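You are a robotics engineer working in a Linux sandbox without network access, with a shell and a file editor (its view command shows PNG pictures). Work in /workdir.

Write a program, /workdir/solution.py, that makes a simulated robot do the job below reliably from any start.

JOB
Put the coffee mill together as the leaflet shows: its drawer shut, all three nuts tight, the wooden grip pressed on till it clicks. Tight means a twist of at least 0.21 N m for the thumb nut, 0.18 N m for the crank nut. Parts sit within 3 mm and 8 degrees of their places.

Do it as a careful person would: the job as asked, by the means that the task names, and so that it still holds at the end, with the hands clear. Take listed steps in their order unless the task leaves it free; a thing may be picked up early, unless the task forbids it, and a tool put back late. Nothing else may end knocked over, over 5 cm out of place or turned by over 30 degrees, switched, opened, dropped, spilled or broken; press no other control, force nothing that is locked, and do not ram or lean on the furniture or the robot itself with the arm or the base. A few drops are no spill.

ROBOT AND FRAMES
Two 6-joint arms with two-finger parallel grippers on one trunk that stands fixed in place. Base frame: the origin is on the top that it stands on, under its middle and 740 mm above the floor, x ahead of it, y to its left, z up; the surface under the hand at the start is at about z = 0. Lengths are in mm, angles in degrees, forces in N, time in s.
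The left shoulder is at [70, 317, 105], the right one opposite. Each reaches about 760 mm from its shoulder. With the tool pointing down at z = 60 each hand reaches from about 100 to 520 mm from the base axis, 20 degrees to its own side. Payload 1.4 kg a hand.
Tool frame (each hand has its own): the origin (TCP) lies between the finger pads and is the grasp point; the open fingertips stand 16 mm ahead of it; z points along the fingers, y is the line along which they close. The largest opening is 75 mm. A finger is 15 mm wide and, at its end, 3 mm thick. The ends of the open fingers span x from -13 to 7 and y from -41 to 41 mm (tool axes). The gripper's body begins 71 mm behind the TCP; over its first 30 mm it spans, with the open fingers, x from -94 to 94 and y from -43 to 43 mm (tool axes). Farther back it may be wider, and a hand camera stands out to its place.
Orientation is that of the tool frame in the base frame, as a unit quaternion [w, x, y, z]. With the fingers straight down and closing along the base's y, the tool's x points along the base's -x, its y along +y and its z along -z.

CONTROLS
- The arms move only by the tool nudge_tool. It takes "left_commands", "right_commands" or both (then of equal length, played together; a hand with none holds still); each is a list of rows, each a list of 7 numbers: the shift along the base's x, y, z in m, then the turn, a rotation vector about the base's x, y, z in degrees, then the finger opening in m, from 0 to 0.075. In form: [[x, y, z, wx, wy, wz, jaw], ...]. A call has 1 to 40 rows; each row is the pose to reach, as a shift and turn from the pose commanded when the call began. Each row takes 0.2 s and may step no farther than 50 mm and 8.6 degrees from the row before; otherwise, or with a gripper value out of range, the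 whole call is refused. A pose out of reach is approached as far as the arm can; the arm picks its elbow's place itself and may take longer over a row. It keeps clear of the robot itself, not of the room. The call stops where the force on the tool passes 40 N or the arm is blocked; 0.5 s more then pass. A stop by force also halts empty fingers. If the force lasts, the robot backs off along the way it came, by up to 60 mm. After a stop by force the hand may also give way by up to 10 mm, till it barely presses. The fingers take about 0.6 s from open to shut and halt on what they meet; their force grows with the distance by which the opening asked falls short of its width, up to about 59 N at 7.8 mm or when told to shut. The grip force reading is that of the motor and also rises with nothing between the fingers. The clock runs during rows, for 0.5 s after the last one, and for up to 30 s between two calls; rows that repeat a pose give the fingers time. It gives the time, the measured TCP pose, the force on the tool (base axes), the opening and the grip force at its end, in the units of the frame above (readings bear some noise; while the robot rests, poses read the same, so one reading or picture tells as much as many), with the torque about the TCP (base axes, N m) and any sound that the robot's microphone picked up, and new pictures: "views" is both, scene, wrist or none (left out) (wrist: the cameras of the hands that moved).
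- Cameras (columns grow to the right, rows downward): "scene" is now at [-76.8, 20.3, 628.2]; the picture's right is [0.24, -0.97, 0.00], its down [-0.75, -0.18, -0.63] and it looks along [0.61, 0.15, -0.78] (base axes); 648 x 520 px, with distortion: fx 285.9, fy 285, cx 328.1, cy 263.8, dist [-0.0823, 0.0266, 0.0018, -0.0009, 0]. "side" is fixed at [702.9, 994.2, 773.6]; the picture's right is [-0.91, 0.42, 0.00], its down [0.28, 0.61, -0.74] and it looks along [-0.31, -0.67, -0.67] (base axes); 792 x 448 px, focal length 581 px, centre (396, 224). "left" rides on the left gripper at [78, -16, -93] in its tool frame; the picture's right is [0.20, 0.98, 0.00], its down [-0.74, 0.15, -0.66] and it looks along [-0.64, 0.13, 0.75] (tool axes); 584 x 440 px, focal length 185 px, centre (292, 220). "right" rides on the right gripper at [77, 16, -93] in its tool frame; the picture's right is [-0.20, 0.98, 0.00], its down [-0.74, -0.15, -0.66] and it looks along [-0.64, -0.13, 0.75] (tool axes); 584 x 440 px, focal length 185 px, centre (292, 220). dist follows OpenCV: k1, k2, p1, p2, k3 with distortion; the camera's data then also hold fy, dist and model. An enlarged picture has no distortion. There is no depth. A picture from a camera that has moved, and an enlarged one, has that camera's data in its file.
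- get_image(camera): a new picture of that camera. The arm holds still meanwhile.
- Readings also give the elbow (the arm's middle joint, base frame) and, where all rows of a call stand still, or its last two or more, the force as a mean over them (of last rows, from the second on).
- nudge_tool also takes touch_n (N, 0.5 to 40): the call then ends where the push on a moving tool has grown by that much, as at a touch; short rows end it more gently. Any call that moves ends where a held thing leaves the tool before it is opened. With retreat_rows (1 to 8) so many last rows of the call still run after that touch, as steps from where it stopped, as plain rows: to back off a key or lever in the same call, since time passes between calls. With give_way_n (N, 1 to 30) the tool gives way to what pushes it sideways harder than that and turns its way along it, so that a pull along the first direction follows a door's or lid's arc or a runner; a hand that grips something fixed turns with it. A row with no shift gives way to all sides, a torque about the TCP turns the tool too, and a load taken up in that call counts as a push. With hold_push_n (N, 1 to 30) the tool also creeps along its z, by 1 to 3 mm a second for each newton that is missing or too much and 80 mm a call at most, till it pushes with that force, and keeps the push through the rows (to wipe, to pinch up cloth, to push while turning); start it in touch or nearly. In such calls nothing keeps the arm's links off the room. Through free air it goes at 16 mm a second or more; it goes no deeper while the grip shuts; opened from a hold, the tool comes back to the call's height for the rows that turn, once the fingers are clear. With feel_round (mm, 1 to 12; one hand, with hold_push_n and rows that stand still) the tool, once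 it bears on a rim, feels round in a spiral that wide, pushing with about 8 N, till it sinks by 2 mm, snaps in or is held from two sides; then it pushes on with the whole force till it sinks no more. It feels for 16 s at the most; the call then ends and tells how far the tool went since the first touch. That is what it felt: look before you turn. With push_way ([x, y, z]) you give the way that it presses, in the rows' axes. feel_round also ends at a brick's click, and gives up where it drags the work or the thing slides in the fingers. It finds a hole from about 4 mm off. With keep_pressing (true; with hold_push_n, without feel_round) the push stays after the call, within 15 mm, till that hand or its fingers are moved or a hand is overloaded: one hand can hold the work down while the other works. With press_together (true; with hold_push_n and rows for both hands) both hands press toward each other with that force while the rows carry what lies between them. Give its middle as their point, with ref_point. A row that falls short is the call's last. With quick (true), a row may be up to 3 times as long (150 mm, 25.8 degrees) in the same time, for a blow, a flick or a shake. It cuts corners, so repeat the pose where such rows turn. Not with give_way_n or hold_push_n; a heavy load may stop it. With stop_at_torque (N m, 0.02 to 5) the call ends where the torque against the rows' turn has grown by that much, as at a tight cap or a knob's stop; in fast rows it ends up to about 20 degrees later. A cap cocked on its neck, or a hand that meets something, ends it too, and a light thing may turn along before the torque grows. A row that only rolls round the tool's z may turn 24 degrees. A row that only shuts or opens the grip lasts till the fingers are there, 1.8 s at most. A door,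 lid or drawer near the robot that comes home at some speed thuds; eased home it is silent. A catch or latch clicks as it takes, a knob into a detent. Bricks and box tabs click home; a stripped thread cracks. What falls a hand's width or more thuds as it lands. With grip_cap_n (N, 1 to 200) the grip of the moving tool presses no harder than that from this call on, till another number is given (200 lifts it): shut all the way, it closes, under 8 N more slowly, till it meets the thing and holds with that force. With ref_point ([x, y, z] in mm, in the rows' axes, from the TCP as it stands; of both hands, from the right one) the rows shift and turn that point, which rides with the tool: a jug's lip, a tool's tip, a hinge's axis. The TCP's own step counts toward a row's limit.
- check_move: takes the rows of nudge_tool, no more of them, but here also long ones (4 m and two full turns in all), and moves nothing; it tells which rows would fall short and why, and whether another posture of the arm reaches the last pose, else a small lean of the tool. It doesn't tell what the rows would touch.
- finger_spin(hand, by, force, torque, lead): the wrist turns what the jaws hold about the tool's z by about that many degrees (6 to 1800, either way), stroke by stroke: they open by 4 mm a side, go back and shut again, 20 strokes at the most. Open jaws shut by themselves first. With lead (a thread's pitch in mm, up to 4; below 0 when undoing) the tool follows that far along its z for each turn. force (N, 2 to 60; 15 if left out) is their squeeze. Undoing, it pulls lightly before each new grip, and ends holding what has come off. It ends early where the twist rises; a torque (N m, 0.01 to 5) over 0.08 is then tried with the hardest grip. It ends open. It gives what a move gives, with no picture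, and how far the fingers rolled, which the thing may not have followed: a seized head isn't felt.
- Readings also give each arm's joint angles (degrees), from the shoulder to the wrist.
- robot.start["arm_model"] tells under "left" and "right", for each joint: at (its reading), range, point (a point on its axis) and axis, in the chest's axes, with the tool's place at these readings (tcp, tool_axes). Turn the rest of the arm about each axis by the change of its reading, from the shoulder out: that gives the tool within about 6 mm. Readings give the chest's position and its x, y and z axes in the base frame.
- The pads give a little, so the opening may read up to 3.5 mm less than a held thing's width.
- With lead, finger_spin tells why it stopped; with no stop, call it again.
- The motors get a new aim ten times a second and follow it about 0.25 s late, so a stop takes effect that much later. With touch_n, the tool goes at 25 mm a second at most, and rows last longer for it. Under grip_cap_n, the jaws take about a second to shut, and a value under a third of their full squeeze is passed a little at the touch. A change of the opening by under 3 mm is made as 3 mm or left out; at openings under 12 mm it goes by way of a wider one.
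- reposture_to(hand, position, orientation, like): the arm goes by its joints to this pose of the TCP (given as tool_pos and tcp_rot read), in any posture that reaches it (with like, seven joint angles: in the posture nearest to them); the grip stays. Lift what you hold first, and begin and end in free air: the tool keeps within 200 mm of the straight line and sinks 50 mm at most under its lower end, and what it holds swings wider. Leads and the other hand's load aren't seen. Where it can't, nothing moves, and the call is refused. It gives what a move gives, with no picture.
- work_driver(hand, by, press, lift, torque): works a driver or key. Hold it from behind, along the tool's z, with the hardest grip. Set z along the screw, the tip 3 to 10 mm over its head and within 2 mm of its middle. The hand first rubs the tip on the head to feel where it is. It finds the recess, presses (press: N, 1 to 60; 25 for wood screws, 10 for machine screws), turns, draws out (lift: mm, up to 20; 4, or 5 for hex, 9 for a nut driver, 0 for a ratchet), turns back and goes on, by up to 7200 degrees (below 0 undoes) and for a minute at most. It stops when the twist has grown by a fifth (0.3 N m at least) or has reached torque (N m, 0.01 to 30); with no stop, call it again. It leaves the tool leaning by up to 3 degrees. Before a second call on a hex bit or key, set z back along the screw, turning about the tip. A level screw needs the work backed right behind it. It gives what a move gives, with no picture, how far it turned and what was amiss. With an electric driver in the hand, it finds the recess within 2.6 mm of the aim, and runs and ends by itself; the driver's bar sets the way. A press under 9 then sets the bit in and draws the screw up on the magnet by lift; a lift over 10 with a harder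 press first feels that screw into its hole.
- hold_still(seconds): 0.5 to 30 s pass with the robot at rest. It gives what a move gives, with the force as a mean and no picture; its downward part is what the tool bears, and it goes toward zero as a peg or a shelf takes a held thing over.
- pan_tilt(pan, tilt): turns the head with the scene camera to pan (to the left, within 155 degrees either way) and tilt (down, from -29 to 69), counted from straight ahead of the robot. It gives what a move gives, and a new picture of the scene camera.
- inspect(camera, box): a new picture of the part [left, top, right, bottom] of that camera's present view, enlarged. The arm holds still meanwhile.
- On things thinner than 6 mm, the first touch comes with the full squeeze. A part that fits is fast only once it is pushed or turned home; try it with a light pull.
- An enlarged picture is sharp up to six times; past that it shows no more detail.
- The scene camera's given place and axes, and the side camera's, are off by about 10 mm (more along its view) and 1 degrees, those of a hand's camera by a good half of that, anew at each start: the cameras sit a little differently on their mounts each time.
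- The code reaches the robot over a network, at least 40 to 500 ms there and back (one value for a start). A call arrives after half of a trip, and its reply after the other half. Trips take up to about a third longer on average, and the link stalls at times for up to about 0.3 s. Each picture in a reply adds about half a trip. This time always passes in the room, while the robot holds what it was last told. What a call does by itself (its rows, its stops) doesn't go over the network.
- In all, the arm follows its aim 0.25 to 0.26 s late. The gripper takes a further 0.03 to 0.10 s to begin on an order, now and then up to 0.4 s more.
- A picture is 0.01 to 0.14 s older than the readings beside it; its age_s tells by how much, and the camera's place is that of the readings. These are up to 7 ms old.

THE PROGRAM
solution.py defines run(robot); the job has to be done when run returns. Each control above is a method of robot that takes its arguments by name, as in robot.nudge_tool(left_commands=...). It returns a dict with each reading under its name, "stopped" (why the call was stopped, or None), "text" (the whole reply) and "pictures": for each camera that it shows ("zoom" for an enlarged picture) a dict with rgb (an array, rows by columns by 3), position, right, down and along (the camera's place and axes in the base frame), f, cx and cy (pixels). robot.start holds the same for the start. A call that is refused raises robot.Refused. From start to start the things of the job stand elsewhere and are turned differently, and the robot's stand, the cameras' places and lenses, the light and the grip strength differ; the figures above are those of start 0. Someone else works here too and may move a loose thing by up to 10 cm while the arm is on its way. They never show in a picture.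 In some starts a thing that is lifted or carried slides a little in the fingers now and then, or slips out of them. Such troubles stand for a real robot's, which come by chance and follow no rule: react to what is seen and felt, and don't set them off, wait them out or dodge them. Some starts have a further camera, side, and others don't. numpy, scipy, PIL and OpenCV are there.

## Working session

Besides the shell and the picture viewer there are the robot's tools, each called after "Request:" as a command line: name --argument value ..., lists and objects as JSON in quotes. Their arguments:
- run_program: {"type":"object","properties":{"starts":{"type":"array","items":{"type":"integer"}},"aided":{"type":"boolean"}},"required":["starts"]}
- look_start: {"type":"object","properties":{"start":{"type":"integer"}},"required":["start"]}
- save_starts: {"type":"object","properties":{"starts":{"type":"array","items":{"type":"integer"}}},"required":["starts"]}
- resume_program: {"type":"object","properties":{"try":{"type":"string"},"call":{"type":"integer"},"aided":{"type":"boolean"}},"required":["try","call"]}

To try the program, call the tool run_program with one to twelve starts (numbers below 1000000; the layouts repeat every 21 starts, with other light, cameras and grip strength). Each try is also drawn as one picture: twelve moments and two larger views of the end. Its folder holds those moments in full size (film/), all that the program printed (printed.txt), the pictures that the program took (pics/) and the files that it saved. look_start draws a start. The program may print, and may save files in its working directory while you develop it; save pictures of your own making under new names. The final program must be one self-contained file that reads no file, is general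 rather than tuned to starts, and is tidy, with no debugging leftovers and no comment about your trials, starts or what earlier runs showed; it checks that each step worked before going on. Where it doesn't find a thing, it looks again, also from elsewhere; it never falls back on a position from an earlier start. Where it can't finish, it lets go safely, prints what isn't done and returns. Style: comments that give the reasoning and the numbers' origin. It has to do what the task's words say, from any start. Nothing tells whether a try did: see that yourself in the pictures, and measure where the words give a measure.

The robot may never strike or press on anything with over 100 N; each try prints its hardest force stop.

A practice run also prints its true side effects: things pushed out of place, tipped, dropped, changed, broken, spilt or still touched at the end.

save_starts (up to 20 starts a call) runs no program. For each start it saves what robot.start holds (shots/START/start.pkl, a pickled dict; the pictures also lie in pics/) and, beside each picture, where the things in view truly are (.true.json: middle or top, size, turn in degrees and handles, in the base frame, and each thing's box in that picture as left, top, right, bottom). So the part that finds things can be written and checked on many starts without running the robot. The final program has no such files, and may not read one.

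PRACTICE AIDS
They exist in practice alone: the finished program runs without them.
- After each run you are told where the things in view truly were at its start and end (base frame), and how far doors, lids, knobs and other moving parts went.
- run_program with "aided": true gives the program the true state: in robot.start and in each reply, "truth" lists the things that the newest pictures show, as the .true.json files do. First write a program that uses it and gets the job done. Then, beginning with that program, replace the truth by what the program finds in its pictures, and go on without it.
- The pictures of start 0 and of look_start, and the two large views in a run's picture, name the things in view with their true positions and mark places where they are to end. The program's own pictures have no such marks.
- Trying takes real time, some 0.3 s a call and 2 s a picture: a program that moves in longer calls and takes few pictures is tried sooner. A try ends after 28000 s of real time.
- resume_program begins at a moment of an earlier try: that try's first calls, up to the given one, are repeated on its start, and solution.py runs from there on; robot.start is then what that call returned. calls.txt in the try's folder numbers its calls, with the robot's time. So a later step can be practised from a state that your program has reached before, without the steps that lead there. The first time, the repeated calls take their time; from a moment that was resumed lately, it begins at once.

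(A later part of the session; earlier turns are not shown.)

```bash
cd /workdir && cat src/j_grasps.py
```

```text
# --------------------------------------------------------------------------------------
# How each part can be gripped, and how it goes on.
# --------------------------------------------------------------------------------------

class Grasp:
    """The tool's pose in a part's frame, the width between the pads, and how much it is disliked."""

    def __init__(self, width, tool, cost=0.0, opening=None):
        self.width, self.tool, self.cost = width, tool, cost
        self.opening = min(75.0, width + 16) if opening is None else opening
        self.put = None             # for a part that has fallen over: the pose in which it is set down again


def pinch(width, low, depth, lean, facing=0.0, point=(0, 0), cost=0.0):
    """The fingertips go down to `low`; the pads bear on `depth` mm above that, over `point`."""
    R = tool_rot(facing, lean)
    # The pad's middle line runs 19 degrees off the tool's z, and the tip is 11 mm wide.
    beyond = min(depth / 2 * math.tan(math.radians(lean - 19)), 10)
    tip = vec(*point, low + 5.5 * abs(math.sin(math.radians(lean)))) + beyond * along(facing)
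    return Grasp(width, pose(tip - R @ FINGER_TIP, R), cost + max(-lean, 0) / 10 + max(lean - 45, 0) / 10)


def pinch_at(width, point, lean, facing=0.0, inset=7.0):
    """A point is taken in the middle of the pads, `inset` mm from their tips."""
    R = tool_rot(facing, lean)
    return Grasp(width, pose(point - R @ (-2, 0, FINGER_TIP[2] - inset), R))


def in_stance(stance, grasp, cost=0.0):
    """A grasp that was given for a part as it rests on the table, in the part's own frame."""
    lift = max(1.5 - apply(grasp.tool, TIP_CORNERS)[:, 2].min(), 0)
    return Grasp(grasp.width, inv(stance) @ shifted(grasp.tool, lift * Z), grasp.cost + cost, min(75, grasp.width + 14))


def clears_table(T, grasp):
    """Whether the open hand is clear of the table when it has this grasp on a part at T."""
    balls = hand_balls(grasp.opening, vec(78, 0, -93))
    heights = apply(T @ grasp.tool, balls[:, :3])[:, 2] - balls[:, 3]
    return heights[:2 * len(FINGER_BALLS)].min() > -0.5 and heights[2 * len(FINGER_BALLS):].min() > 2


def clear_of(kind, grasps, play=2):
    """The grasps in which nothing but the pads touches the part."""
    blocks = placed_blocks(kind.blocks, np.eye(4))

    def clear(grasp, gap):
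        balls = hand_balls(gap, vec(78, 0, -93))
        return gaps_to(blocks, np.c_[apply(grasp.tool, balls[:, :3]), balls[:, 3]]).min() > 0.3

    return [grasp for grasp in grasps if clear(grasp, grasp.width + play) and clear(grasp, grasp.opening)]


# Above the spindle the arm needs a lean of 35 or more. Past 48 the camera meets the table,
# unless the fingertips stay higher. Much lean also reaches farthest; leaning back reaches nearest.
LEANS = (-33, -20, 0, 15, 28, 35, 41, 47)
ROUND = range(0, 360, 15)
GRASPS = {kind: [pinch(*numbers, lean) for lean in LEANS] for kind, numbers in (
    (WASHER, (19, 1.5, 6)), (CONE, (24, 1.5, 4)), (SLEEVE, (18, 8, 14)), (THUMB_NUT, (28.8, 5, 8)), (COVER, (58, 8.5, 7)),
    (GRIND_RING, (37, 2, 9)), (LOCK_RING, (26, 1.5, 6)), (CRANK_NUT, (27.4, 4, 10)), (BURR, (35.4, 10, 10)))}
GRASPS[COVER].append(pinch(58, 10, 4, 50, cost=2))
GRASPS[BURR].append(pinch(35.4, 13, 6, 51, cost=2))
GRASPS[SPINDLE] = clear_of(SPINDLE, [pinch(6, low, 25, lean, cost=abs(lean - 35) / 10) for low in (52, 72) for lean in (-10, 10, 25, 40, 55, 70)], 3)
# Should it come to lie on the table, the hand has to lean back to get it upright into the case.
GRASPS[SPINDLE] += [in_stance(SPINDLE.stances[0], pinch(6, 1.5, 9, lean), 12) for lean in (-35, -28, -20, -10)]
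GRASPS[HOPPER] = clear_of(HOPPER, [pinch(57, low, depth, lean, facing, cost=cost) for facing in range(0, 180, 15) for low, depth, leans, cost in (
    (25, 20, (15, 35, 45, 54), 0), (35, 20, (0, 45, 59), 1), (46, 9, (64,), 3)) for lean in leans])
GRASPS[CRANK] = clear_of(CRANK, [pinch(14, 1.5, 8, lean, facing, (32, 0)) for facing in (0, 180) for lean in LEANS]
                         + [pinch(23.8, 2.5, 10, lean, facing, cost=3) for facing in ROUND for lean in (0, 35, 46)]
                         + [pinch(8, 13, 12, lean, facing, (CRANK_THROW, 0), 9) for facing in ROUND for lean in (20, 50)])
# The grip lies on its side, so the lean on the mill is that on the table and 85 more.
GRASPS[GRIP] = ([pinch_at(24, (0, 0, 10), lean) for lean in (55, 65, 75, 85, 100, 115, 130)]
                + [pinch_at(24, (0, 0, 10), -lean, 180) for lean in (50, 65, 80, 95, 115)])
# The drawer goes in held across its box or, less firmly, by its front: 7.5 mm thick, and 11.3 below the box's rim.
GRASPS[DRAWER] = clear_of(DRAWER, [pinch(55, 18, 15, lean, facing, (0, y), y / 10) for lean in (-20, 0, 20, 35, 45, 52)
                                   for facing in (90, 270) for y in (14, 24, 34, 46)]
                          + [pinch(9.5, 37, 6, lean, facing, (0, -3.8), 6) for lean in (-15, 0, 15, 30, 45, 57) for facing in (0, 180)])
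# Grasps that only serve to put a part elsewhere: the drawer by whichever end is in reach, the grip by its ends.
SHIFTS = {DRAWER: clear_of(DRAWER, [pinch(55, 24, 10, lean, facing, (0, y), 7) for lean in (45, 55) for facing in (90, 270) for y in (60, 82)]
                           + [pinch(width, low, 7, lean, facing + turn, point, 12) for lean in (45, 55) for turn in (0, 180) for width, low, facing, point in (
                               (9.5, 34, 0, (-22, -2.5)), (9.5, 34, 0, (22, -2.5)), (3.4, 26, 0, (0, 94.3)), (18.5, 19, 90, (0, -24)))]),
          GRIP: [in_stance(GRIP.stances[0], pinch(38, 7, 12, lean, facing), 8) for lean in LEANS for facing in (90, 270)],
          SPINDLE: [in_stance(SPINDLE.stances[0], pinch(6, 1.5, 9, lean, facing, (x, 0)), 12 + abs(x) / 10)
                    for lean in (-20, 0, 20, 35, 47) for facing in (0, 180) for x in (-35, 0, 45)]}
# Where a part that has fallen over is pinched to right it, and its width there. The crank has one for each stance.
WAISTS = {kind: [((0, 0, height), width)] for kind, height, width in (
    (WASHER, 4, 19), (CONE, 6, 24), (SLEEVE, 13.5, 18), (THUMB_NUT, 9.3, 28.8), (COVER, 11.5, 58), (GRIND_RING, 6, 37),
    (LOCK_RING, 4, 26), (CRANK_NUT, 7, 27.4), (BURR, 10.5, 38.2), (HOPPER, 38, 57), (GRIP, 13, 24))}
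WAISTS[CRANK] = [((CRANK_THROW, 0, 21), 8)] * 2 + [((32, 0, 5), 14)]
# It is shut by the knob: pinched, or else pushed with the side of the shut fingers.
DRAWER_SHUTS = (clear_of(DRAWER, [pinch(18.5, 19, 8, lean, facing, (0, -24)) for lean in (-25, -12, 0, 15, 40, 52) for facing in (90, 270)])
                + [Grasp(0, pinch(0, 17, 10, lean, facing, (0, -33.5)).tool, 6, 0) for lean in (-15, 0, 20, 35, 48) for facing in (0, 180)])
# The case can't be lifted. It is slid, pinched between the burr's recess and the top's edge.
CASE_GRASPS = [pinch(41.2, 82.5, 6, lean, facing, (0, y)) for lean in (-15, 0, 15, 30, 42, 52) for facing in (0, 180) for y in (-39.2, 39.2)]
# In the crank's frame: holding its pin, turning it by the grip, and squeezing the grip on against its underside.
PIN_GRASPS = [pinch_at(8, (CRANK_THROW, 0, 23), lean, facing) for lean in (50, 70, 90) for facing in ROUND]
KNOB_GRASPS = [pinch_at(27, (CRANK_THROW, 0, 34), lean, facing) for lean in (50, 70, 90) for facing in ROUND]
SQUEEZES = [Grasp(48, pose((CRANK_THROW, 0, 26), tool_rot(facing, 90) @ rz(roll)) @ pose((3, 0, -3)), opening=75) for facing in ROUND for roll in (-90, 90)]
# Holes by which a thing out of reach can be raked in: their middles and radii.
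HOOKS = {kind: [((0, 0, kind.height), 4.8)] for kind in (WASHER, THUMB_NUT, COVER, GRIND_RING, LOCK_RING)}
HOOKS.update({BURR: [((0, 0, BURR.height), 13.9)], CRANK: [((0, 0, 13.6), 4)], HOPPER: [((x, 0, 5.2), 4.9) for x in (-STUD_OUT, STUD_OUT)],
              DRAWER: [((0, y, 35.4), 20) for y in (24, 48, 72)]})


def askew_grasps(kind):
    """A last resort for putting a part elsewhere: each grasp, turned a little about its pads in every
    way. The lower finger is lifted off the table, and the higher one must still bear on the part."""
    stance, grasps = kind.stances[0], []
    for grasp, tilt, lean, turn in itertools.product(GRASPS[kind] + SHIFTS.get(kind, []), (0, -6, 6, -12, 12), (0, -6, 6), (0, 7)):
        T = stance @ grasp.tool
        T = turned(T, tilt * np.cross(T[:3, 1], Z) + lean * T[:3, 1] + turn * Z, apply(T, FINGER_TIP))
        lowest, slope = apply(T, TIP_CORNERS * (1, 0, 1))[:, 2].min(), abs(T[2, 1])
        lift = max(1.2 + slope * (grasp.width / 2 + 8) - lowest, 0)
        if lowest + lift + slope * grasp.width / 2 < apply(stance, kind.mesh.points)[:, 2].max() - 3:
            grasps.append(Grasp(grasp.width, inv(stance) @ shifted(T, lift * Z), grasp.cost + (abs(tilt) + abs(lean)) / 6, grasp.width + 10))
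    return clear_of(kind, grasps) if len(kind.blocks) > 1 else grasps


def set_down(kind, grasp):
    """The pose in which a part is put on the table from this grasp. It is tipped out of its usual stance no
    farther than the hand needs, and only where it falls back into that stance or stays in another one."""
    usual, options = kind.stances[0], []
    if grasp.put is not None:
        return grasp.put
    for sign in () if clears_table(usual, grasp) else (1, -1):
        poses = [kind.resting(usual[:3, :3] @ rot(sign * tip * grasp.tool[:3, 1])) for tip in range(0, 195, 3)]
        # Let go, it tips the way in which its middle sinks; 9 degrees are kept to spare.
        rising = np.diff([apply(T, kind.middle)[2] for T in poses]) > 0
        for k, T in enumerate(poses):
            falls_back, off = rising[:k + 3].all(), kind.tips(T).min()
            if (falls_back or off < 8) and clears_table(T, grasp):
                options.append((3 * k + 2 * off * (not falls_back), T))
    return min(options, key=lambda option: option[0])[1] if options else usual


def landing(kind, T):
    """Where a part comes to rest that is set down at T."""
    return set_like(kind, T, kind.stances[kind.stance(T) if kind.tips(T).min() < 8 else 0])


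@functools.cache
def righting_grasps(kind, number):
    """The grasps on a part in an unusual stance. The hand can lean through some 85 degrees, so it takes
    the part leaning one way and sets it down leaning the other; one that is upside down needs two goes.
    Where it has rolled against something, it can only be taken by its ends and put elsewhere."""
    stance, (waist, width) = kind.stances[number], WAISTS[kind][(number - 1) % len(WAISTS[kind])]
    grasps = [in_stance(stance, pinch_at(width, apply(stance, waist), lean, facing, inset), 7 - inset)
              for lean in (-38, -33, -26, -15, 0, 20, 33, 41, 47, 53, 60) for facing in (0, 180) for inset in (4, 7)]
    grasps = [grasp for grasp in (clear_of(kind, grasps) if len(kind.blocks) > 1 else grasps) if clears_table(stance, grasp)]
    for grasp in grasps:
        grasp.put = set_down(kind, grasp)
    if on_its_side(stance):
        point, length = (apply(stance, (32, 0, 5)), 10) if kind is CRANK else (apply(stance, kind.middle), kind.height)
        for lean, facing in itertools.product(LEANS, (90, 270)):
            grasps.append(in_stance(stance, pinch_at(length, point + kind.radius / 8 * Z * (kind is not CRANK), lean, facing), 5))
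            grasps[-1].put = stance
    for grasp in grasps:
        grasp.cost += kind.tips(grasp.put)[0] / 4
    return grasps


def likes(kind, T=None):
    """The turns that leave a part as it was. On its side it can at most be turned end for end."""
    if T is None or not on_its_side(T):
        return [pose(R=rz(turn)) for turn in range(0, 360, kind.period or 15)]
    ends_alike = kind in (WASHER, SLEEVE, GRIND_RING, LOCK_RING, BURR)
    return [np.eye(4)] + [turned(np.eye(4), 180 * T[2, :3], kind.middle)] * ends_alike


def backed_off(T, distance):
    """The pose from which the tool comes in: between straight above and straight behind."""
    return shifted(T, distance * unit(2 * Z - T[:3, 2]))


class Fitting:
    """How a part goes on; all heights are those of its bottom. It ends at `seat`, may catch at the
    `gates` unless it is within `capture` mm, and is let go at `release`. Where its turn matters,
    a miss is also answered with the `twists`."""

    def __init__(self, seat, gates, capture, release=None, twists=(0,), hover=None):
        self.seat, self.gates, self.capture, self.twists = seat, gates, capture, twists
        self.release = seat if release is None else release
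        self.hover = gates[0] + 12 if hover is None else hover


SPINDLE_TOP, SQUARE_END = SPINDLE_FOOT + SPINDLE_LENGTH, SPINDLE_FOOT + SQUARE_TOP
DRAWER_SEAT = pose((0, -54.9, 14))
# The first three rings slide the last of their way, since the hand can't follow them down the spindle.
FITTINGS = {BURR: Fitting(HEX_FLOOR, [CASE_TOP], 1.3, twists=(0, 0, 3, -3)),
            SPINDLE: Fitting(SPINDLE_FOOT, [HEX_FLOOR], 1.3, hover=114),
            WASHER: Fitting(85, [SPINDLE_TOP, SQUARE_END], 3, 140),
            CONE: Fitting(93, [SPINDLE_TOP, SQUARE_END], 3, 140),
            SLEEVE: Fitting(115, [SPINDLE_TOP, SQUARE_END], 3, 162),
            HOPPER: Fitting(CASE_TOP, [STUD_TOP], 1.6, twists=(0, 0, 1.5, -1.5, 0, 3, -3), hover=SPINDLE_TOP + 8),
            THUMB_NUT: Fitting(94.6, [STUD_TOP], 1.5, 102.3),
            COVER: Fitting(142, [SPINDLE_TOP, SQUARE_END, 147.3], 2.5),
            GRIND_RING: Fitting(158, [SPINDLE_TOP, SQUARE_END], 3, 159.5),
            LOCK_RING: Fitting(170, [SPINDLE_TOP, SQUARE_END], 3, 171.5),
            CRANK: Fitting(178, [SPINDLE_TOP, SQUARE_END], 1.2, twists=(0, 0, 14, -14, 30, -30)),
            CRANK_NUT: Fitting(191.4, [SPINDLE_TOP], 1.5, 198),
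            GRIP: Fitting(188, [206], 1.4, 194)}


def seat_of(kind, crank=0.0, stud=0.0):
    """A part's place in the case's frame, when the crank points that way."""
    if kind is DRAWER:
        return DRAWER_SEAT
    T = flat(stud, 0, crank if kind in (CRANK, GRIP) else 0, FITTINGS[kind].seat)
    return T @ pose((CRANK_THROW, 0, 0)) if kind is GRIP else T


def mill_blocks(C, before, crank=0.0):
    """The case at C with the parts that go on before this one. The thumb nuts hide beside the hopper."""
    kinds = itertools.takewhile(lambda kind: kind is not before, [DRAWER, *FITTINGS])
    return [placed_blocks(CASE.blocks, C)] + [placed_blocks(kind.blocks, C @ seat_of(kind, crank)) for kind in kinds if kind is not THUMB_NUT]
```

```bash
cd /workdir && cat src/c_parts.py && cat src/h_bench.py
```

```text
# --------------------------------------------------------------------------------------
# The mill's parts. Sizes were measured by fitting these meshes to enlarged pictures.
# A part's frame lies at the bottom of its bore, z up. For keeping clear of it, a part is a
# few upright blocks: (x, y, half length, half width, rounding, bottom, top).
# --------------------------------------------------------------------------------------

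CASE_TOP, HEX_FLOOR, STUD_OUT, STUD_TOP = 89.0, 81.0, 60.0, 109.0
SPINDLE_FOOT, SPINDLE_LENGTH, SQUARE_TOP = 65.0, 141.0, 128.0
SPINDLE_IN_BLOCK, CRANK_THROW = 10.0, 70.0


def post(radius, low, high, x=0.0, y=0.0):
    return x, y, 0, 0, radius, low, high


def slab(x0, x1, y0, y1, low, high, rounding=0.0):
    return (x0 + x1) / 2, (y0 + y1) / 2, (x1 - x0) / 2 - rounding, (y1 - y0) / 2 - rounding, rounding, low, high


def ring(radius, height, paint):
    """Its edges are chamfered, so they show 0.65 mm inside its true height."""
    return lathe([(radius, 0.65), (radius, height - 0.65), (4.8, height - 0.65), (4.8, 0.65)], paint)


def stadium(x0, x1, radius):
    return np.array([vec(x, 0) + radius * along(a + turn)[:2] for x, turn in ((x1, 0), (x0, 180))
                     for a in np.linspace(-90, 90, 13)])


def case_mesh():
    plate = rounded(156, 120, 6)
    recess = polygon(37.1, 6, 6)[[0, 1, 1, 1, 1, 2, 2, 2, 2, 3, 3, 4, 4, 4, 4, 5, 5, 5, 5, 0]] + plate * 1e-5
    stud = lathe([(3.9, CASE_TOP), (3.9, STUD_TOP - 1), (2.9, STUD_TOP)], "steel", False, 24)
    return join([cuboid(-75.5, 75.5, -79.7, 63.7, 0, 14, "plinth"),
                 cuboid(-65.8, -30.3, -54.9, 54.9, 14, 54, "walnut"), cuboid(30.3, 65.8, -54.9, 54.9, 14, 54, "walnut"),
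                 cuboid(-30.3, 30.3, 45, 54.9, 14, 54, "walnut"),
                 cuboid(-65.8, 65.8, -54.9, 54.9, 54, 79, "walnut"), cuboid(-25, 25, -55.4, -54.9, 64.8, 75.3, "label"),
                 loft([level(plate, 81.2), level(plate, CASE_TOP), level(recess, CASE_TOP), level(recess, 79)], "walnut", True),
                 lathe([(7.9, 81), (7.9, 81.2), (4.25, 81.2), (4.25, 81)], "steel"),
                 stud.at(flat(STUD_OUT, 0)), stud.at(flat(-STUD_OUT, 0))])


def drawer_mesh():
    outer = np.array([(-27.5, 0), (27.5, 0), (27.5, 96), (-27.5, 96)])
    inner = np.array([(-24.1, 3.8), (24.1, 3.8), (24.1, 92.6), (-24.1, 92.6)])
    knob = lathe([(7.45, 0), (9.55, 19.5), (6, 22.5)], "brass", False, 24)
    return join([loft([level(outer, 0), level(outer, 35.4), level(inner, 35.4), level(inner, 4.9)], "beech"),
                 cuboid(-35, 35, -7.5, 0, 0, 43.6, "beech"), knob.at(pose((0, -7.5, 23.8), rx(90)))])


def hopper_mesh():
    cup = lathe([(28.9, 0), (28.9, 5.2), (25.1, 5.2), (28.1, 22), (29, 58.3), (25.5, 58.3), (23.5, 20), (20, 0)], "red")
    lug = prism(stadium(20, STUD_OUT, 14.9), 0, 5.2, "red") + lathe([(4.9, 5.2), (4.9, 5.21)], "red", False).at(flat(STUD_OUT, 0))
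    return join([cup, lug, lug.at(flat(0, 0, 180))])


def crank_mesh():
    hub = circle(11.9, 32)
    hole = polygon(7.2, 4, 32, 45)[np.arange(32) - 4]
    pin = lathe([(10.9, 0), (10.9, 10), (4, 10), (4, 28)], ["iron", "iron", "steel"], False)
    return join([loft([level(hub, 0), level(hub, 13.6), level(hole, 13.6), level(hole, 0)], "iron", True),
                 cuboid(9.6, CRANK_THROW - 8.4, -7, 7, 0, 10, "iron"), pin.at(flat(CRANK_THROW, 0))])


def spindle_mesh():
    return join([lathe([(4, 0), (4, 14), (8, 14), (8, 18)], "steel", False, 24),
                 prism(polygon(6, 4, 4, 45), 18, SQUARE_TOP, "steel"),
                 lathe([(3, SQUARE_TOP), (3, SPINDLE_LENGTH - 0.8), (2.2, SPINDLE_LENGTH)], "steel", False, 24)])


def leaflet_mesh():
    """An A3 board that leans back on a prop."""
    return cuboid(-210, 210, 0, 2, 0, 300, "paper").at(pose(R=rx(-30)))


class Kind:
    """A sort of part. `period` is the turn after which it looks the same, 0 if it is round. A knurled
    part is pictured with a `margin` around it, so that its ridges stay within a pixel of its round mesh.
    Its `stances` are the poses in which it can rest on the table, the usual one first; they are given
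    as the angle by which its axis is tipped toward x, and its turn about that axis."""

    def __init__(self, name, mesh, blocks=None, period=0, margin=0, stances=((0, 0),)):
        self.name, self.mesh, self.period, self.margin = name, mesh, period, margin
        low, high = mesh.points.min(0), mesh.points.max(0)
        self.middle, self.height = (low + high) / 2, high[2]
        self.radius = float(np.linalg.norm(mesh.points[:, :2] - self.middle[:2], axis=1).max())
        self.blocks = np.array(blocks or [post(self.radius, 0, self.height)], float)
        self.stances = [self.resting(ry(tip) @ rz(turn)) for tip, turn in stances]
        self.ups = np.array([[stance[2, :3] @ rz(turn) for turn in range(0, 360, period or 5)] for stance in self.stances])
        # Its main paint, and the area that this shows from above and a little aside.
        paints = mesh.paints_under(self.stances[0][2, :3])
        facing = np.maximum(mesh.normals @ (unit((0.3, -0.3, 1)) @ self.stances[0][:3, :3]), 0) * mesh.areas * (paints != "mirror")
        self.paint_area, self.paint = max((facing[paints == paint].sum(), str(paint)) for paint in set(paints))

    def resting(self, R):
        """Its pose when it is turned by R and set on the table, with its middle over the origin."""
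        return pose((*-(R @ self.middle)[:2], 0 if R[2, 2] > 0.9999 else -(self.mesh.points @ R[2]).min()), R)

    def stance(self, T):
        """The number of the stance that comes nearest to a pose."""
        return int(np.argmin(self.tips(T)))

    def tips(self, T):
        """The angle by which a pose is tipped out of each stance."""
        return np.degrees(np.arccos(np.clip((self.ups @ T[2, :3]).max(1), -1, 1)))


UPRIGHT, ON_EDGE, ON_SIDE, UPSIDE_DOWN = (0, 0), (90, 0), (90, 90), (180, 0)
CASE = Kind("mill case", case_mesh(), [slab(-76, 76, -80, 64, 0, 14), slab(-66, 66, -55, 55, 14, 81),
                                       slab(-78, 78, -60, 60, 81, CASE_TOP, 6),
                                       post(4, CASE_TOP, STUD_TOP, STUD_OUT), post(4, CASE_TOP, STUD_TOP, -STUD_OUT)], 360)
LEAFLET = Kind("leaflet", leaflet_mesh(), [slab(-215, 215, 14 * k - 3, 200, 0, 27 * (k + 1)) for k in range(10)], 360)
BLOCK = Kind("spindle's block", prism(rounded(60.2, 60.2, 2, 3), 0, 25.5, "beech"), [slab(-30, 30, -30, 30, 0, 26)], 90)
DRAWER = Kind("drawer", drawer_mesh(), [slab(-27.5, -24, 0, 96, 0, 36), slab(24, 27.5, 0, 96, 0, 36), slab(-27.5, 27.5, 92, 96, 0, 36),
                                        slab(-27.5, 27.5, 0, 96, 0, 5), slab(-35, 35, -7.6, 0, 0, 44), slab(-9.4, 9.4, -30, -7, 14, 33.3)], 360)
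BURR = Kind("outer burr", loft([level(polygon(35.4, 6), 0), level(polygon(35.4, 6), 21), level(circle(13.9), 21), level(circle(14.1), 0)], "steel", True),
            period=60, stances=(UPRIGHT, ON_SIDE))
SPINDLE = Kind("spindle", spindle_mesh(), [post(8, 14, 18), post(4, 0, SQUARE_TOP), post(3, SQUARE_TOP, SPINDLE_LENGTH)], 90, stances=((92.3, 0),))
WASHER = Kind("thrust washer", ring(9.5, 8, "bronze"), stances=(UPRIGHT, ON_EDGE))
CONE = Kind("cone burr", lathe([(11.9, 0), (11.8, 9), (8, 22), (4.65, 22), (4.65, 0)], "steel"), stances=(UPRIGHT, (106, 0), UPSIDE_DOWN))
SLEEVE = Kind("sleeve", ring(9, 27, "white"), stances=(UPRIGHT, ON_EDGE))
HOPPER = Kind("hopper", hopper_mesh(), [post(29, 0, 58.5), slab(-75, 75, -15, 15, 0, 5.2, 15)], 180, stances=(UPRIGHT, ON_SIDE, (180, 90)))
THUMB_NUT = Kind("thumb nut", lathe([(8, 0), (8, 4.8), (14.4, 4.8), (14.4, 13.8), (4.4, 13.8), (4.4, 0)], ["brass"] + ["black"] * 4 + ["brass"]),
                 margin=50, stances=(UPRIGHT, ON_EDGE, UPSIDE_DOWN))
COVER = Kind("hopper cover", lathe([(23.7, 0), (23.7, 7), (29, 7), (29, 16), (4.8, 16), (4.8, 0)], "black"), stances=(UPRIGHT, ON_EDGE, UPSIDE_DOWN))
GRIND_RING = Kind("grind ring", ring(18.5, 12, "brass"), stances=(UPRIGHT, ON_EDGE))
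LOCK_RING = Kind("lock ring", ring(13, 8, "blue"), stances=(UPRIGHT, ON_EDGE))
CRANK = Kind("crank arm", crank_mesh(), [post(12, 0, 14), slab(0, CRANK_THROW, -7, 7, 0, 10), post(11, 0, 10, CRANK_THROW), post(4, 10, 28, CRANK_THROW)],
             360, stances=(UPRIGHT, ON_SIDE, (90, -90), (170, 180)))
CRANK_NUT = Kind("crank nut", lathe([(3.3, 10), (3.3, 0.5), (13.7, 0.5), (13.7, 13), (12.95, 14.3), (10.2, 17.3), (7, 19.1), (2, 20)], ["black"] + ["steel"] * 6, False),
                 margin=60, stances=(UPRIGHT, ON_EDGE, UPSIDE_DOWN))
GRIP = Kind("wooden grip", lathe([(4, 10), (4.5, 0), (12, 0), (12, 20.1), (13.9, 26), (12.9, 33), (6.8, 38)], ["black"] + ["beech"] * 2 + ["oak"] * 3, False),
            stances=((85.5, 0), UPRIGHT, UPSIDE_DOWN))
CRANK_HUB = lathe([(11.9, 0), (11.9, 13.6)], "iron", False)
SPINDLE_END = lathe([(3, SPINDLE_FOOT + SQUARE_TOP), (3, SPINDLE_FOOT + SPINDLE_LENGTH - 0.8), (2.2, SPINDLE_FOOT + SPINDLE_LENGTH)], "steel", False, 24)

# --------------------------------------------------------------------------------------
# The hand, in the tool frame. A finger is a plate that widens and thickens toward its root.
# Its sections were fitted to the hand camera's pictures: z; the front edge's x at the inner and
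# outer face; the back edge's x; how far the inner face stands back; the thickness.
# --------------------------------------------------------------------------------------

FINGER = np.array([(-60, 11.8, 7.2, -88, 3.5, 26), (-50, 11.8, 7.2, -63.8, 2.95, 21.7), (-28, 11.9, 7.4, -44, 1.75, 12.5),
                   (-11.9, 8, 5.7, -29.7, 0.75, 7.55), (2.4, 10.5, 5.7, -17.3, 0.1, 5), (15.3, 5.4, 5.4, -5.5, 0.1, 2.85)])
FINGER_TIP = vec(0, 0, 15.3)
TIP_CORNERS = np.array([(x, y, FINGER_TIP[2]) for x in (-5.5, 5.4) for y in (-2.9, 2.9)])       # of the shut fingers


def finger_mesh(gap):
    """Both fingers at an opening. They are matt black, so only their outline shows."""
    loops = np.array([[(inner, back_off, z), (outer, thick, z), (back, back_off + 3.1 - 0.1 * z, z), (back, back_off, z)]
                      for z, inner, outer, back, back_off, thick in FINGER])
    one = loft(loops + (0, gap / 2, 0), "black")
    both = one + Mesh(one.points * (1, -1, 1), one.faces[:, ::-1], one.paints)
    both.creased[:] = False
    return both


# --------------------------------------------------------------------------------------
# The bench: where the things are, and looking at them with the hand cameras.
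# --------------------------------------------------------------------------------------

class Thing:
    """A part. It lies loose on the table, is held by an arm, or sits in the case."""

    def __init__(self, kind, T, bench):
        self.kind, self.bench, self.lying = kind, bench, T
        self.seat = self.holder = None          # its pose in the case's frame; the arm that holds it
        self.turned = 0.0                       # how far a nut has been screwed on
        self.doubt = 5.0                        # how far off its place on the table may be
        self.faint = False                      # whether it was made out only poorly, or in part
        self.unsure = False                     # whether it is being looked for elsewhere, too
        self.tumbled = False                    # whether it may have come to rest in any of its stances

    def placed(self, x=None):
        """Its pose under a state of the calibration."""
        bearings = self.bench.bearings
        if self.holder:
            return bearings.tool(self.holder.side, self.holder.q, x) @ self.holder.hold
        if self.kind is CASE:
            return bearings.case(x)
        return self.lying if self.seat is None else bearings.case(x) @ self.seat

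    T = property(placed)

    @property
    def middle(self):
        return apply(self.T, self.kind.middle)

    @property
    def loose(self):
        """Whether it may be picked up and put aside."""
        return self.seat is None and not self.holder and not self.in_block and self.kind not in (CASE, BLOCK, LEAFLET)

    @property
    def in_block(self):
        return self.kind is SPINDLE and self.seat is None and not self.holder and tilt_of(self.lying) < 20

    @property
    def toppled(self):
        return self.loose and self.kind.stance(self.lying) > 0

    def blocks(self):
        if tilt_of(self.T) < 20:
            return placed_blocks(self.kind.blocks, flat(*self.T[:2, 3], yaw_of(self.T), self.T[2, 3]))
        # Tipped over, it takes up the box that holds it.
        frame = flat(*self.middle[:2], heading(self.T[:3, 2]))
        points = apply(inv(frame) @ self.T, self.kind.mesh.points)
        return placed_blocks([slab(*np.c_[points.min(0), points.max(0)].ravel())], frame)


def on_its_side(T):
    return bool(abs(T[2, 2]) < 0.7)


def rocking(kind, T):
    """On its side, the hopper rolls till a lug meets the table, and the spindle may show any face."""
    return spread(0, (0, 0, 10 * (kind in (HOPPER, SPINDLE) and on_its_side(T))), T)


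def levelled(kind, T, rough):
    """A fitted pose, turned about its middle till it lies as the rough one does."""
    about, axis = apply(rough, kind.middle), 2 * on_its_side(rough)
    turn = heading(T[:3, axis]) - heading(rough[:3, axis]) if kind.period or axis else 0
    return shifted(turned(rough, turn * Z, about), apply(T, kind.middle) - about)


def set_like(kind, T, rough):
    """A pose, levelled and put as low as the rough one."""
    T = levelled(kind, T, rough)
    return shifted(T, (rough - T)[2, 3] * Z)


def on_the_table(view, kind, T, rough):
    """A fitted pose, levelled and moved along the line of sight till it is as low as the rough one."""
    eye, middle = view.camera[:3, 3], apply(T, kind.middle)
    return shifted(levelled(kind, T, rough), (middle - eye) * (apply(rough, kind.middle) - middle)[2] / (middle - eye)[2])


class Bench(Rig):
    def __init__(self, robot):
        super().__init__(robot)
        self.things = []
        self.table_tints = {name: table_tint(View(picture)) for name, picture in self.lenses.items()}
        self.shunned = []                   # (side, tool pose, cost) of ways that were barred or went wrong
        self.front_evidence = 0.0           # how much better the case has fitted than its mirror image

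    def surroundings(self):
        """Blocks to keep out of, besides the things."""
        return []

    def the(self, kind):
        return next(thing for thing in self.things if thing.kind is kind)

    def arm_balls(self, side, q, gap):
        """A whole arm, more coarsely."""
        links, T = link_balls(side, q)
        hand = hand_balls(gap, self.bearings.mount(side)[:3, 3])[::-3]
        return np.vstack([links, np.c_[apply(T, hand[:, :3]), hand[:, 3] + 5]])

    def room(self, arm, skip=(), extra=()):
        other = arm.other
        blocks = [thing.blocks() for thing in self.things if thing not in skip and thing is not arm.held]
        return Room(arm.side, self.bearings.mount(arm.side)[:3, 3], blocks + list(extra),
                    self.arm_balls(other.side, other.true_q, other.gap), self.surroundings())

    def travel(self, arm, T, jaw=None, pace=1.0):
        """Go to a pose by a path that keeps clear of everything."""
        load = None
        if arm.held:
            load = balls_of(arm.held.kind)
            load[:, :3] = apply(arm.hold, load[:, :3])
        goal = solve_arm(arm.side, T)
        path = None if goal is None else self.room(arm).path(arm.true_q, goal, arm.gap if jaw is None else max(arm.gap, jaw), load)
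        if path is None:
            raise Trouble("there is no free path")
        arm.follow(path, pace, jaw, rest=1)

    def others_than(self, *things, near=None):
        """The meshes that may hide something near a point."""
        return [(other.kind.mesh, other.T) for other in self.things
                if other not in things and norm((other.middle - near)[:2]) < 140 + other.kind.radius]

    def look(self, name, points=None, around=0.0):
        return self.blank_arms(super().look(name, points, around))

    def look_at(self, thing, name, around):
        return self.look(name, apply(thing.T, thing.kind.mesh.points), max(around, thing.kind.margin))

    def blank_arms(self, view):
        for side, arm in self.arms.items():
            links, T = link_balls(side, arm.true_q)
            hand = hand_balls(arm.gap, self.bearings.mount(side)[:3, 3])
            hand[:, :3] = apply(T, hand[:, :3])
            for balls in (links[:5], links[4:6], links[5:10]) + (() if side == view.name else (links[9:], hand[:-8], hand[-8:])):
                fill(view.blind, view, (balls[:, None, :3] + balls[:, 3:, None] * SPHERE).reshape(-1, 3), grow=4)
        return view

    def colours(self, view, without=(), fixtures=FIXTURES):
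        """A view's colours, with the robot and the known things covered."""
        colours = Colours(view, self.table_tints[view.name])
        for mesh in view.hiders:
            fill(colours.covered, view, apply(view.camera, mesh.points), mesh.faces, 1.5)
        for mesh in fixtures:
            fill(colours.covered, view, mesh.points, grow=5)
        for thing in self.things:
            if thing not in without:
                self.cover(colours, thing)
        return colours

    @staticmethod
    def cover(colours, thing):
        mesh = thing.kind.mesh
        if thing.kind is LEAFLET:
            fill(colours.covered, colours.view, apply(thing.T, np.vstack([mesh.points, [(-210, 195, 0), (210, 195, 0)]])), grow=8)
        else:
            fill(colours.covered, colours.view, apply(thing.T, mesh.points), mesh.faces, 3.5)

    def spare(self, name, thing):
        """Millimetres to leave around a thing so that it is surely in an enlarged picture."""
        doubt = self.bearings.doubt(Viewpoint(name, self.given(name), self.bearings), thing.placed, thing.middle)
        return 4 + 3 * math.sqrt(np.trace(doubt[:3, :3]) / 3)

    def sight_case(self, name, least=0.45):
        """Learn from a picture of the case. Gives the fit, or None."""
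        case = self.the(CASE)
        view = self.look_at(case, name, self.spare(name, case))
        others = self.others_than(case, near=case.middle)
        fit = self.bearings.learn(view, CASE.mesh, self.bearings.case, others, least=least)
        if fit and self.front_evidence < 0.5 and not any(thing.seat is not None for thing in self.things):
            # Only the plinth, the label and the drawer's opening tell its front from its back.
            both = [refine([view], CASE.mesh, fit.T @ flat(0, 0, turn), spread(0.5, 0.2), case.middle, others) for turn in (0, 180)]
            self.front_evidence += both[0].cover - both[1].cover
            if self.front_evidence < 0:
                self.bearings.x[Bearings.PLACE[2]] += 180
                self.front_evidence *= -1
        return fit

    def sight_fingers(self, arm):
        """Learn the camera's mount from a picture of the fingers."""
        tips = [(x, y * (arm.gap / 2 + 8), z) for x, z in ((0, 15), (0, -35), (-35, -30)) for y in (-1, 1)]
        view = self.look(arm.side, apply(arm.T, tips), 14)
        view.hiders = []
        return self.bearings.learn(view, finger_mesh(arm.gap), lambda x: self.bearings.tool(arm.side, view.given, x),
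                                   noise=spread(0.5, 0.3), least=0.6)

    def sight_loose(self, thing, name):
        """Fit a thing on the table about where it is thought to be. Gives the view and the fit, or None.
        Only a hand's camera gets near enough to tell a nut that is upside down."""
        kind, T, any_stance = thing.kind, thing.T, thing.tumbled and name != "scene"
        view = self.look_at(thing, name, self.spare(name, thing) + 2.5 * thing.doubt)
        colours, others = self.colours(view, [thing], ()), self.others_than(thing, near=thing.middle)
        blurred = self.bearings.doubt(view, thing.placed, thing.middle)

        def fitted(guess, prior):
            # Far from the case, a hand may be up to 5 mm higher or lower than the calibration has it.
            fits = [locate(view, kind.mesh, guess, prior + rocking(kind, guess) + spread((0, 0, up), (up / 8, up / 8, 0)), apply(guess, kind.middle),
                           others, (0, -8, 8) if on_its_side(guess) else (0,), 4, restarts=6) for up in ((0.3,) if name == "scene" else (0.8, 4))]
            return fits[-1] if fits[-1].cover > fits[0].cover + 0.06 or fits[0].strain > 4 else fits[0]

        def guesses():
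            yield T, blurred + spread((thing.doubt, thing.doubt, 0), (0.2, 0.2, 1.5 * thing.doubt))
            # Failing that, its colours show where to begin.
            for blob in colours.blobs()[:4] if thing.loose else ():
                if colours.area(kind.paint, blob) > 0.15 * kind.paint_area:
                    for stance in kind.stances if any_stance else [kind.stances[kind.stance(T)]]:
                        for _, guess in colours.guess(kind, stance, blob)[:2]:
                            yield guess, blurred / 4 + spread((2, 2, 1), (0.2, 0.2, 6))

        found = []
        for guess, prior in guesses():
            fit = fitted(guess, prior)
            # Standing up, the spindle is too thin to show a colour.
            agreement = 1 if thing.in_block else colours.agreement(kind.mesh, fit.T)[0][0]
            if fit.cover > 0.4 and fit.strain < 6 and agreement > 0.3:
                found.append((fit.cover + agreement + 0.03 * (guess is T), guess, fit))
                if not any_stance:
                    break
        if not found:
            return None
        _, thing.lying, fit = max(found, key=lambda option: option[0])
        return view, fit

    def sight_seated(self, thing, name, shift, turn):
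        """Fit a part that is on the mill, allowing it so much play. Gives the fit, or None."""
        kind = thing.kind
        view = self.look_at(thing, name, 8 + 2.5 * np.max(shift))
        pivot = thing.T[:3, 3]
        prior = self.bearings.doubt(view, thing.placed, pivot) + spread(shift, turn, self.bearings.case()) + spread(0.7, 0.2)
        fit = locate(view, kind.mesh, thing.T, prior, pivot, self.others_than(thing, near=thing.middle), tries=4, restarts=6)
        return fit if fit.cover > 0.4 and fit.count > 40 and fit.strain < 5 else None

    def sight_spindle(self, name):
        """The spindle leans by up to 5 degrees, most of all under the crank. Gives its top as the
        rings and the hub around it show it, or None."""
        stack = [thing for thing in self.things if thing.kind in (SPINDLE, GRIND_RING, LOCK_RING, CRANK) and thing.seat is not None]
        C = self.bearings.case()
        mesh = join([SPINDLE_END] + [(CRANK_HUB if thing.kind is CRANK else thing.kind.mesh).at(pose((0, 0, FITTINGS[thing.kind].seat)))
                                     for thing in stack if thing.kind is not SPINDLE])
        view, foot = self.look(name, apply(C, mesh.points), 25), apply(C, (0, 0, SPINDLE_FOOT))
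        prior = self.bearings.doubt(view, self.bearings.case, foot) + spread(1.2, (1.2, 1.2, 0))
        fit = locate(view, mesh, C, prior, foot, self.others_than(*stack, near=foot), tries=4, restarts=8)
        return apply(fit.T, (0, 0, SPINDLE_TOP)) if fit.cover > 0.4 and fit.strain < 5 else None

    def sight_held(self, arm, slip=1.0, tilt=3.0):
        """Measure how the thing sits in the fingers. The pads fix its sideways place, but it
        may have slid on them or turned about the line on which they close."""
        thing = arm.held
        view = self.look_at(thing, arm.side, 4 + 4 * slip)
        prior = spread((0.15 * slip, 0.6, 1.5 * slip), (1.0, tilt * slip, 1.5), rz(heading(arm.T[:3, 1]) - 90))
        fit = locate(view, thing.kind.mesh, thing.T, prior, apply(arm.T, (0, 0, 8)), self.others_than(thing, near=thing.middle),
                     tries=3, restarts=6)
        if fit.cover < 0.4:
            return None
        arm.hold = inv(arm.T) @ fit.T
        return fit

    def sight_tilt(self, arm):
        """A hand's own camera hardly tells whether a thin rod tilts toward it, so another one is asked."""
        thing, pivot, closing = arm.held, apply(arm.T, (0, 0, 8)), arm.T[:3, 1]
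        for name in ("scene", arm.other.side):
            view = self.look_at(thing, name, 12)
            prior = self.bearings.doubt(view, thing.placed, pivot) + spread(1.0, (0.3, 3, 0.3), rz(heading(closing) - 90))
            fit = locate(view, thing.kind.mesh, thing.T, prior, pivot, self.others_than(thing, near=thing.middle), tries=4, restarts=4)
            if fit.cover > 0.5 and closing @ fit.covariance[3:, 3:] @ closing < 1:
                arm.hold = inv(arm.T) @ turned(thing.T, closing * (fit.step[3:] @ closing), pivot)
                self.sight_held(arm, tilt=0.3)
                return fit
        return None
```

```bash
cd /workdir && cat src/l_hands.py
```

```text
# --------------------------------------------------------------------------------------
# Taking, moving and putting down.
# --------------------------------------------------------------------------------------

class Hands(Planner):
    def __init__(self, robot):
        super().__init__(robot)
        self.under_way = None

    def begin(self, way):
        """Give the way's arm, with the other one out of its way."""
        arm, self.under_way = self.arms[way.side], way
        self.park(arm.other, avoid=way.balls)
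        for T in way.tight:
            if not arm.may_reach(T, way.grasp.opening):
                self.shunned.append((way.side, T, math.inf))
                raise Barred("the arm would meet the robot")
        return arm

    def vet(self, way):
        """Find out whether a way is barred before anything is picked up for it."""
        if way.tight:
            self.begin(way)

    def settle(self, arm, T, within=0.45, tries=6):
        """The joints stick and stop some 0.5 mm off, at random; nudge them till the TCP is at T."""
        for _ in range(tries):
            if norm((T[:3, 3] - arm.T[:3, 3]) * (1, 1, 0.5)) < within:
                return
            arm.trim(0.7)
            arm.play([arm.command_for(T)] * 2)

    def sink(self, arm, T, speed=25):
        """Lower the hand to T. Gives whether it got there: the joints' friction alone leaves it
        up to 1.2 mm short, and beyond that the arm bears on something with 3 N for each mm."""
        arm.line(T, speed=speed, rest=1)
        if 1.0 < arm.T[2, 3] - T[2, 3] < 2.0:
            arm.line(shifted(T, -1.5 * Z), speed=speed, rest=1)
        return arm.T[2, 3] - T[2, 3] < 1.0

    def come_in(self, arm, T, via):
        """The last of the way to a grasp, after the hand's droop has been made good."""
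        arm.trim()
        barred = "would meet" in arm.line(via, T, speed=60, rest=1)["text"]
        # Friction alone leaves it up to 8 mm off, but then each nudge helps.
        before, off = 9.0, norm(arm.T[:3, 3] - T[:3, 3])
        while 0.9 < off < before - 1:
            self.settle(arm, T, 0.9, 1)
            before, off = off, norm(arm.T[:3, 3] - T[:3, 3])
        if off > 3.5:
            arm.line(via, speed=60)
            raise Trouble("the arm would meet the robot" if barred else "the fingers meet something")

    def close_on(self, arm, grasp, what, back=None, **options):
        """The pads give, so the opening reads about a millimetre under the width."""
        arm.grip(0, **options)
        if abs(arm.gap - grasp.width + 1) > 3:
            arm.grip(grasp.opening)
            arm.line(backed_off(arm.aimed, 30) if back is None else back, speed=60)
            raise Trouble(f"the fingers missed the {what}")

    def approach(self, arm, thing, way, distance=40):
        """Come near a thing on the table and look at it. Gives the way's goal as the hand's camera has it."""
        self.travel(arm, backed_off(way.goal @ way.grasp.tool, distance), way.grasp.opening)
        before, seen = thing.T, self.sight_loose(thing, arm.side)
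        if seen is None:
            self.forget(thing)
            raise Trouble(f"the {thing.kind.name} isn't where it was")
        T = levelled(thing.kind, seen[1].T, thing.T)
        thing.lying, thing.doubt = set_like(thing.kind, T, thing.T), 3.0
        distance, angle = apart(before, thing.lying)
        if distance > 20 + thing.kind.radius / 5 or angle > 15:
            raise Trouble(f"the {thing.kind.name} has been moved")
        return T @ inv(before) @ way.goal

    def take_thing(self, thing, way):
        arm, grasp = self.begin(way), way.grasp
        seen = self.approach(arm, thing, way)
        T = seen @ grasp.tool
        self.come_in(arm, T, backed_off(T, 20))
        self.close_on(arm, grasp, thing.kind.name)
        # Closing, the pads have centred it between them.
        hold = inv(arm.T) @ seen
        arm.held, arm.grasp, thing.holder = thing, grasp, arm
        thing.tumbled, self.spindle_drawn = grasp.put is not None, self.spindle_drawn or thing.kind is SPINDLE
        arm.hold = shifted(hold, -(hold @ grasp.tool)[1, 3] * Y)
        arm.line(shifted(arm.aimed, 40 * Z) if thing.kind is SPINDLE else backed_off(arm.aimed, 32), speed=60, rest=1)
        arm.trim()
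        self.check_hold(arm)

    @staticmethod
    def check_grip(arm):
        if arm.gap < arm.grasp.width - 4.5:
            raise Trouble(f"the {arm.held.kind.name} has slipped out")

    def check_hold(self, arm):
        """See that the thing is still in the fingers, and how."""
        self.check_grip(arm)
        return self.sight_held(arm) or self.sight_held(arm, slip=3)

    def let_go(self, arm, seat=None, more=10):
        thing = arm.held
        thing.seat, thing.holder, arm.held = seat, None, None
        arm.grip(min(75, arm.grasp.width + more))

    def put_down(self, way):
        arm = self.begin(way)
        thing = arm.held
        self.travel(arm, backed_off(way.goal @ inv(arm.hold), 30))
        arm.trim()
        self.check_hold(arm)
        T = way.goal @ inv(arm.hold)
        arm.line(shifted(T, 5 * Z), speed=60)
        self.sink(arm, shifted(T, 0.5 * Z))
        thing.lying, thing.doubt = set_like(thing.kind, thing.T, landing(thing.kind, way.goal)), 3.0
        thing.tumbled |= bool(thing.kind.tips(way.goal)[0] > 1)
        self.let_go(arm, more=14)
        arm.line(backed_off(arm.aimed, 35), rest=1)
        arm.trim()
        if thing.tumbled:
            self.look_after(thing, arm)

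    def look_after(self, thing, arm):
        """See where a thing has got to that was pushed, or left to tip."""
        thing.doubt = 10.0
        seen = self.sight_loose(thing, arm.side)
        if not seen:
            self.forget(thing)
            raise Trouble(f"the {thing.kind.name} was lost from sight")
        self.lay(thing, *seen)

    def rake(self, thing, way):
        """Draw or push a thing along the table, and see how far it has come."""
        arm = self.begin(way)
        T = self.approach(arm, thing, way, 30) @ way.grasp.tool
        arm.trim()
        arm.line(shifted(T, 8 * Z), speed=40, rest=1)
        self.settle(arm, shifted(T, 8 * Z), 0.7, 3)
        arm.line(T, speed=20, rest=1)
        arm.line(shifted(T, way.extra), speed=25)
        arm.line(backed_off(shifted(T, way.extra), 30), rest=1)
        thing.lying = shifted(thing.lying, way.extra / 2)
        self.look_after(thing, arm)

    def clear(self, way, keep_out=None, depth=0):
        """Move the first loose thing out of a way."""
        if depth > 2:
            raise Trouble("too much is in the way")
        self.shift(way.blockers[0], (), way.balls if keep_out is None else np.vstack([way.balls, keep_out]), depth + 1)

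    def shift(self, thing, wanted=(), keep_out=None, depth=0):
        """Make one move toward having a thing where a wanted way can take it, or else out of the way."""
        kind, judge = thing.kind, Judge(self, [thing])

        def holds_by(grasps):
            return ranked(way for side in SIDES for grasp in grasps for way in judge.picks(kind, thing.T, side, grasp)[:1])

        holds = holds_by(righting_grasps(kind, kind.stance(thing.T)) if thing.toppled else GRASPS[kind] + SHIFTS.get(kind, []))
        way = best(holds)
        if not way and not thing.toppled:
            way = min(norm(thing.middle - foot) for foot in ARM_FOOT.values()) > 560 and self.rake_way(thing)
            holds = [] if way else holds_by(askew_grasps(kind))
        way = way or best(holds) or self.push_way(thing)
        if way is None:
            raise Trouble(f"the {kind.name} is out of reach")
        if way.blockers:
            return self.clear(way, keep_out, depth)
        if not holds:
            return self.rake(thing, way)
        # The holds that leave it least tipped come first; a few of each arm's are enough to choose from.
        grades = {hold: kind.tips(hold.grasp.put)[0] // 12 if thing.toppled else 0 for hold in holds if not hold.blockers}
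        for grade in sorted(set(grades.values())):
            few = [hold for side in SIDES for hold in [hold for hold in grades if hold.side == side and grades[hold] == grade][:4]]
            plan = self.put_aside_way(thing, few, wanted, keep_out) or self.put_aside_way(thing, few, (), keep_out)
            if plan:
                self.vet(plan[1])
                self.take_thing(thing, plan[0])
                return self.put_down(plan[1])
        raise Trouble(f"there is no room for the {kind.name}")

    def put_away(self, arm):
        """Put what the hand holds down on a free spot."""
        hold = Way(arm.side, Grasp(arm.grasp.width, inv(arm.hold)), None, 0, None, [])
        plan = self.put_aside_way(arm.held, [hold])
        if plan is None:
            raise Trouble(f"there is no room for the {arm.held.kind.name}")
        self.put_down(plan[1])

    def fetch(self, kind, find_ways):
        """Get a part into a hand such that one of the ways to put it on is open. Gives that way."""
        for _ in range(14):
            ways = find_ways()
            if not ways:
                raise Trouble(f"no hand can put the {kind.name} on")
            arm = next((arm for arm in self.arms.values() if arm.held), None)
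            if arm:
                way = best(way for way in ways if way.side == arm.side and way.grasp is arm.grasp and arm.held.kind is kind)
                if way:
                    self.begin(way)
                    return way
                self.put_away(arm)
            things = [thing for thing in self.things if thing.kind is kind and thing.seat is None]
            if ways[0].blockers and ways[0].blockers[0] not in things:
                self.clear(ways[0])
                continue
            # Putting it down and taking it anew is worth 12 points of a way's score.
            good = [way for way in ways if set(way.blockers) <= set(things) and (way.score > ways[0].score - 12 or kind is SPINDLE)]
            options = [(way.score + pick.score, thing, way, pick) for thing in things for judge in [Judge(self, [thing])]
                       for way in good for pick in judge.picks(kind, thing.T, way.side, way.grasp)[:1]]
            if options:
                _, thing, way, pick = max(options, key=lambda option: option[0])
                if not pick.blockers:
                    self.vet(way)
                    self.take_thing(thing, pick)
                    self.begin(way)
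                    return way
                if thing.in_block:
                    self.clear(pick)
                    continue
            thing = min(things, key=lambda thing: norm(thing.middle - ARM_FOOT[ways[0].side]))
            if thing.in_block:
                raise Trouble("no hand reaches both the spindle and the case")
            self.shift(thing, [way for way in good if clears_table(kind.stances[0], way.grasp)][:6] or ways[:1])
        raise Trouble(f"the {kind.name} couldn't be brought to hand")

    def slide_case(self, way):
        """The case drags with some 12 N, which bends the soft wrist by 10 degrees. So it goes by short
        steps, each aimed past its goal by most of what the joints are lagging."""
        arm, grasp = self.begin(way), way.grasp
        self.travel(arm, shifted(self.bearings.case() @ grasp.tool, 35 * Z), grasp.opening)
        self.find_case(arm.side)
        T = self.bearings.case() @ grasp.tool
        self.come_in(arm, T, shifted(T, 15 * Z))
        self.close_on(arm, grasp, CASE.name)
        hold = inv(arm.T) @ self.bearings.case()
        try:
            for _ in range(70):
                now = arm.T @ hold
                now = flat(*now[:2, 3], yaw_of(now))
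                self.bearings.forget_case(now, 6, 5)
                distance, angle = apart(now, way.goal)
                if distance < 5 and angle < 3 or arm.gap < grasp.width - 6:
                    break
                wanted = solve_arm(arm.side, between(now, way.goal, min(1, 12 / (distance + 1e-6), 5 / (angle + 1e-6))) @ inv(hold))
                aimed = solve_arm(arm.side, arm.aim)
                if wanted is None or aimed is None:
                    break
                aim = forward(arm.side, aimed + 0.9 * (wanted - arm.true_q))
                arm.play([between(arm.aim, aim, share) for share in (1 / 3, 2 / 3, 1)], pressing=True)
        finally:
            arm.line(arm.T, rest=1)
            arm.grip(grasp.opening)
            arm.line(shifted(arm.aimed, 35 * Z), rest=1)
            arm.trim()
        if not self.find_case(arm.side):
            self.park(arm)
            if not self.find_case("scene"):
                raise Trouble("the case was lost from sight")

    def next_slide(self, needs):
        """`needs` pairs what a slide should aim at with what is enough, the best pair first.
        Gives the slide to make, or None if the case may stay."""
        for aim, enough in needs:
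            if enough(self.bearings.case()):
                return None
            way = self.case_move(aim) or self.case_move(enough)
            if way:
                return way
        raise Trouble("there is no place for the case at which the hands can work")

    def place_case(self, *needs):
        for _ in range(12):
            way = self.next_slide(needs)
            if way is None:
                return
            judge = Judge(self)
            for _ in range(12):
                way.blockers = judge.in_the_way(way.balls)[0]
                if not way.blockers:
                    self.slide_case(way)
                    break
                self.clear(way)
                judge = Judge(self)
        raise Trouble("the case couldn't be brought within reach")
```

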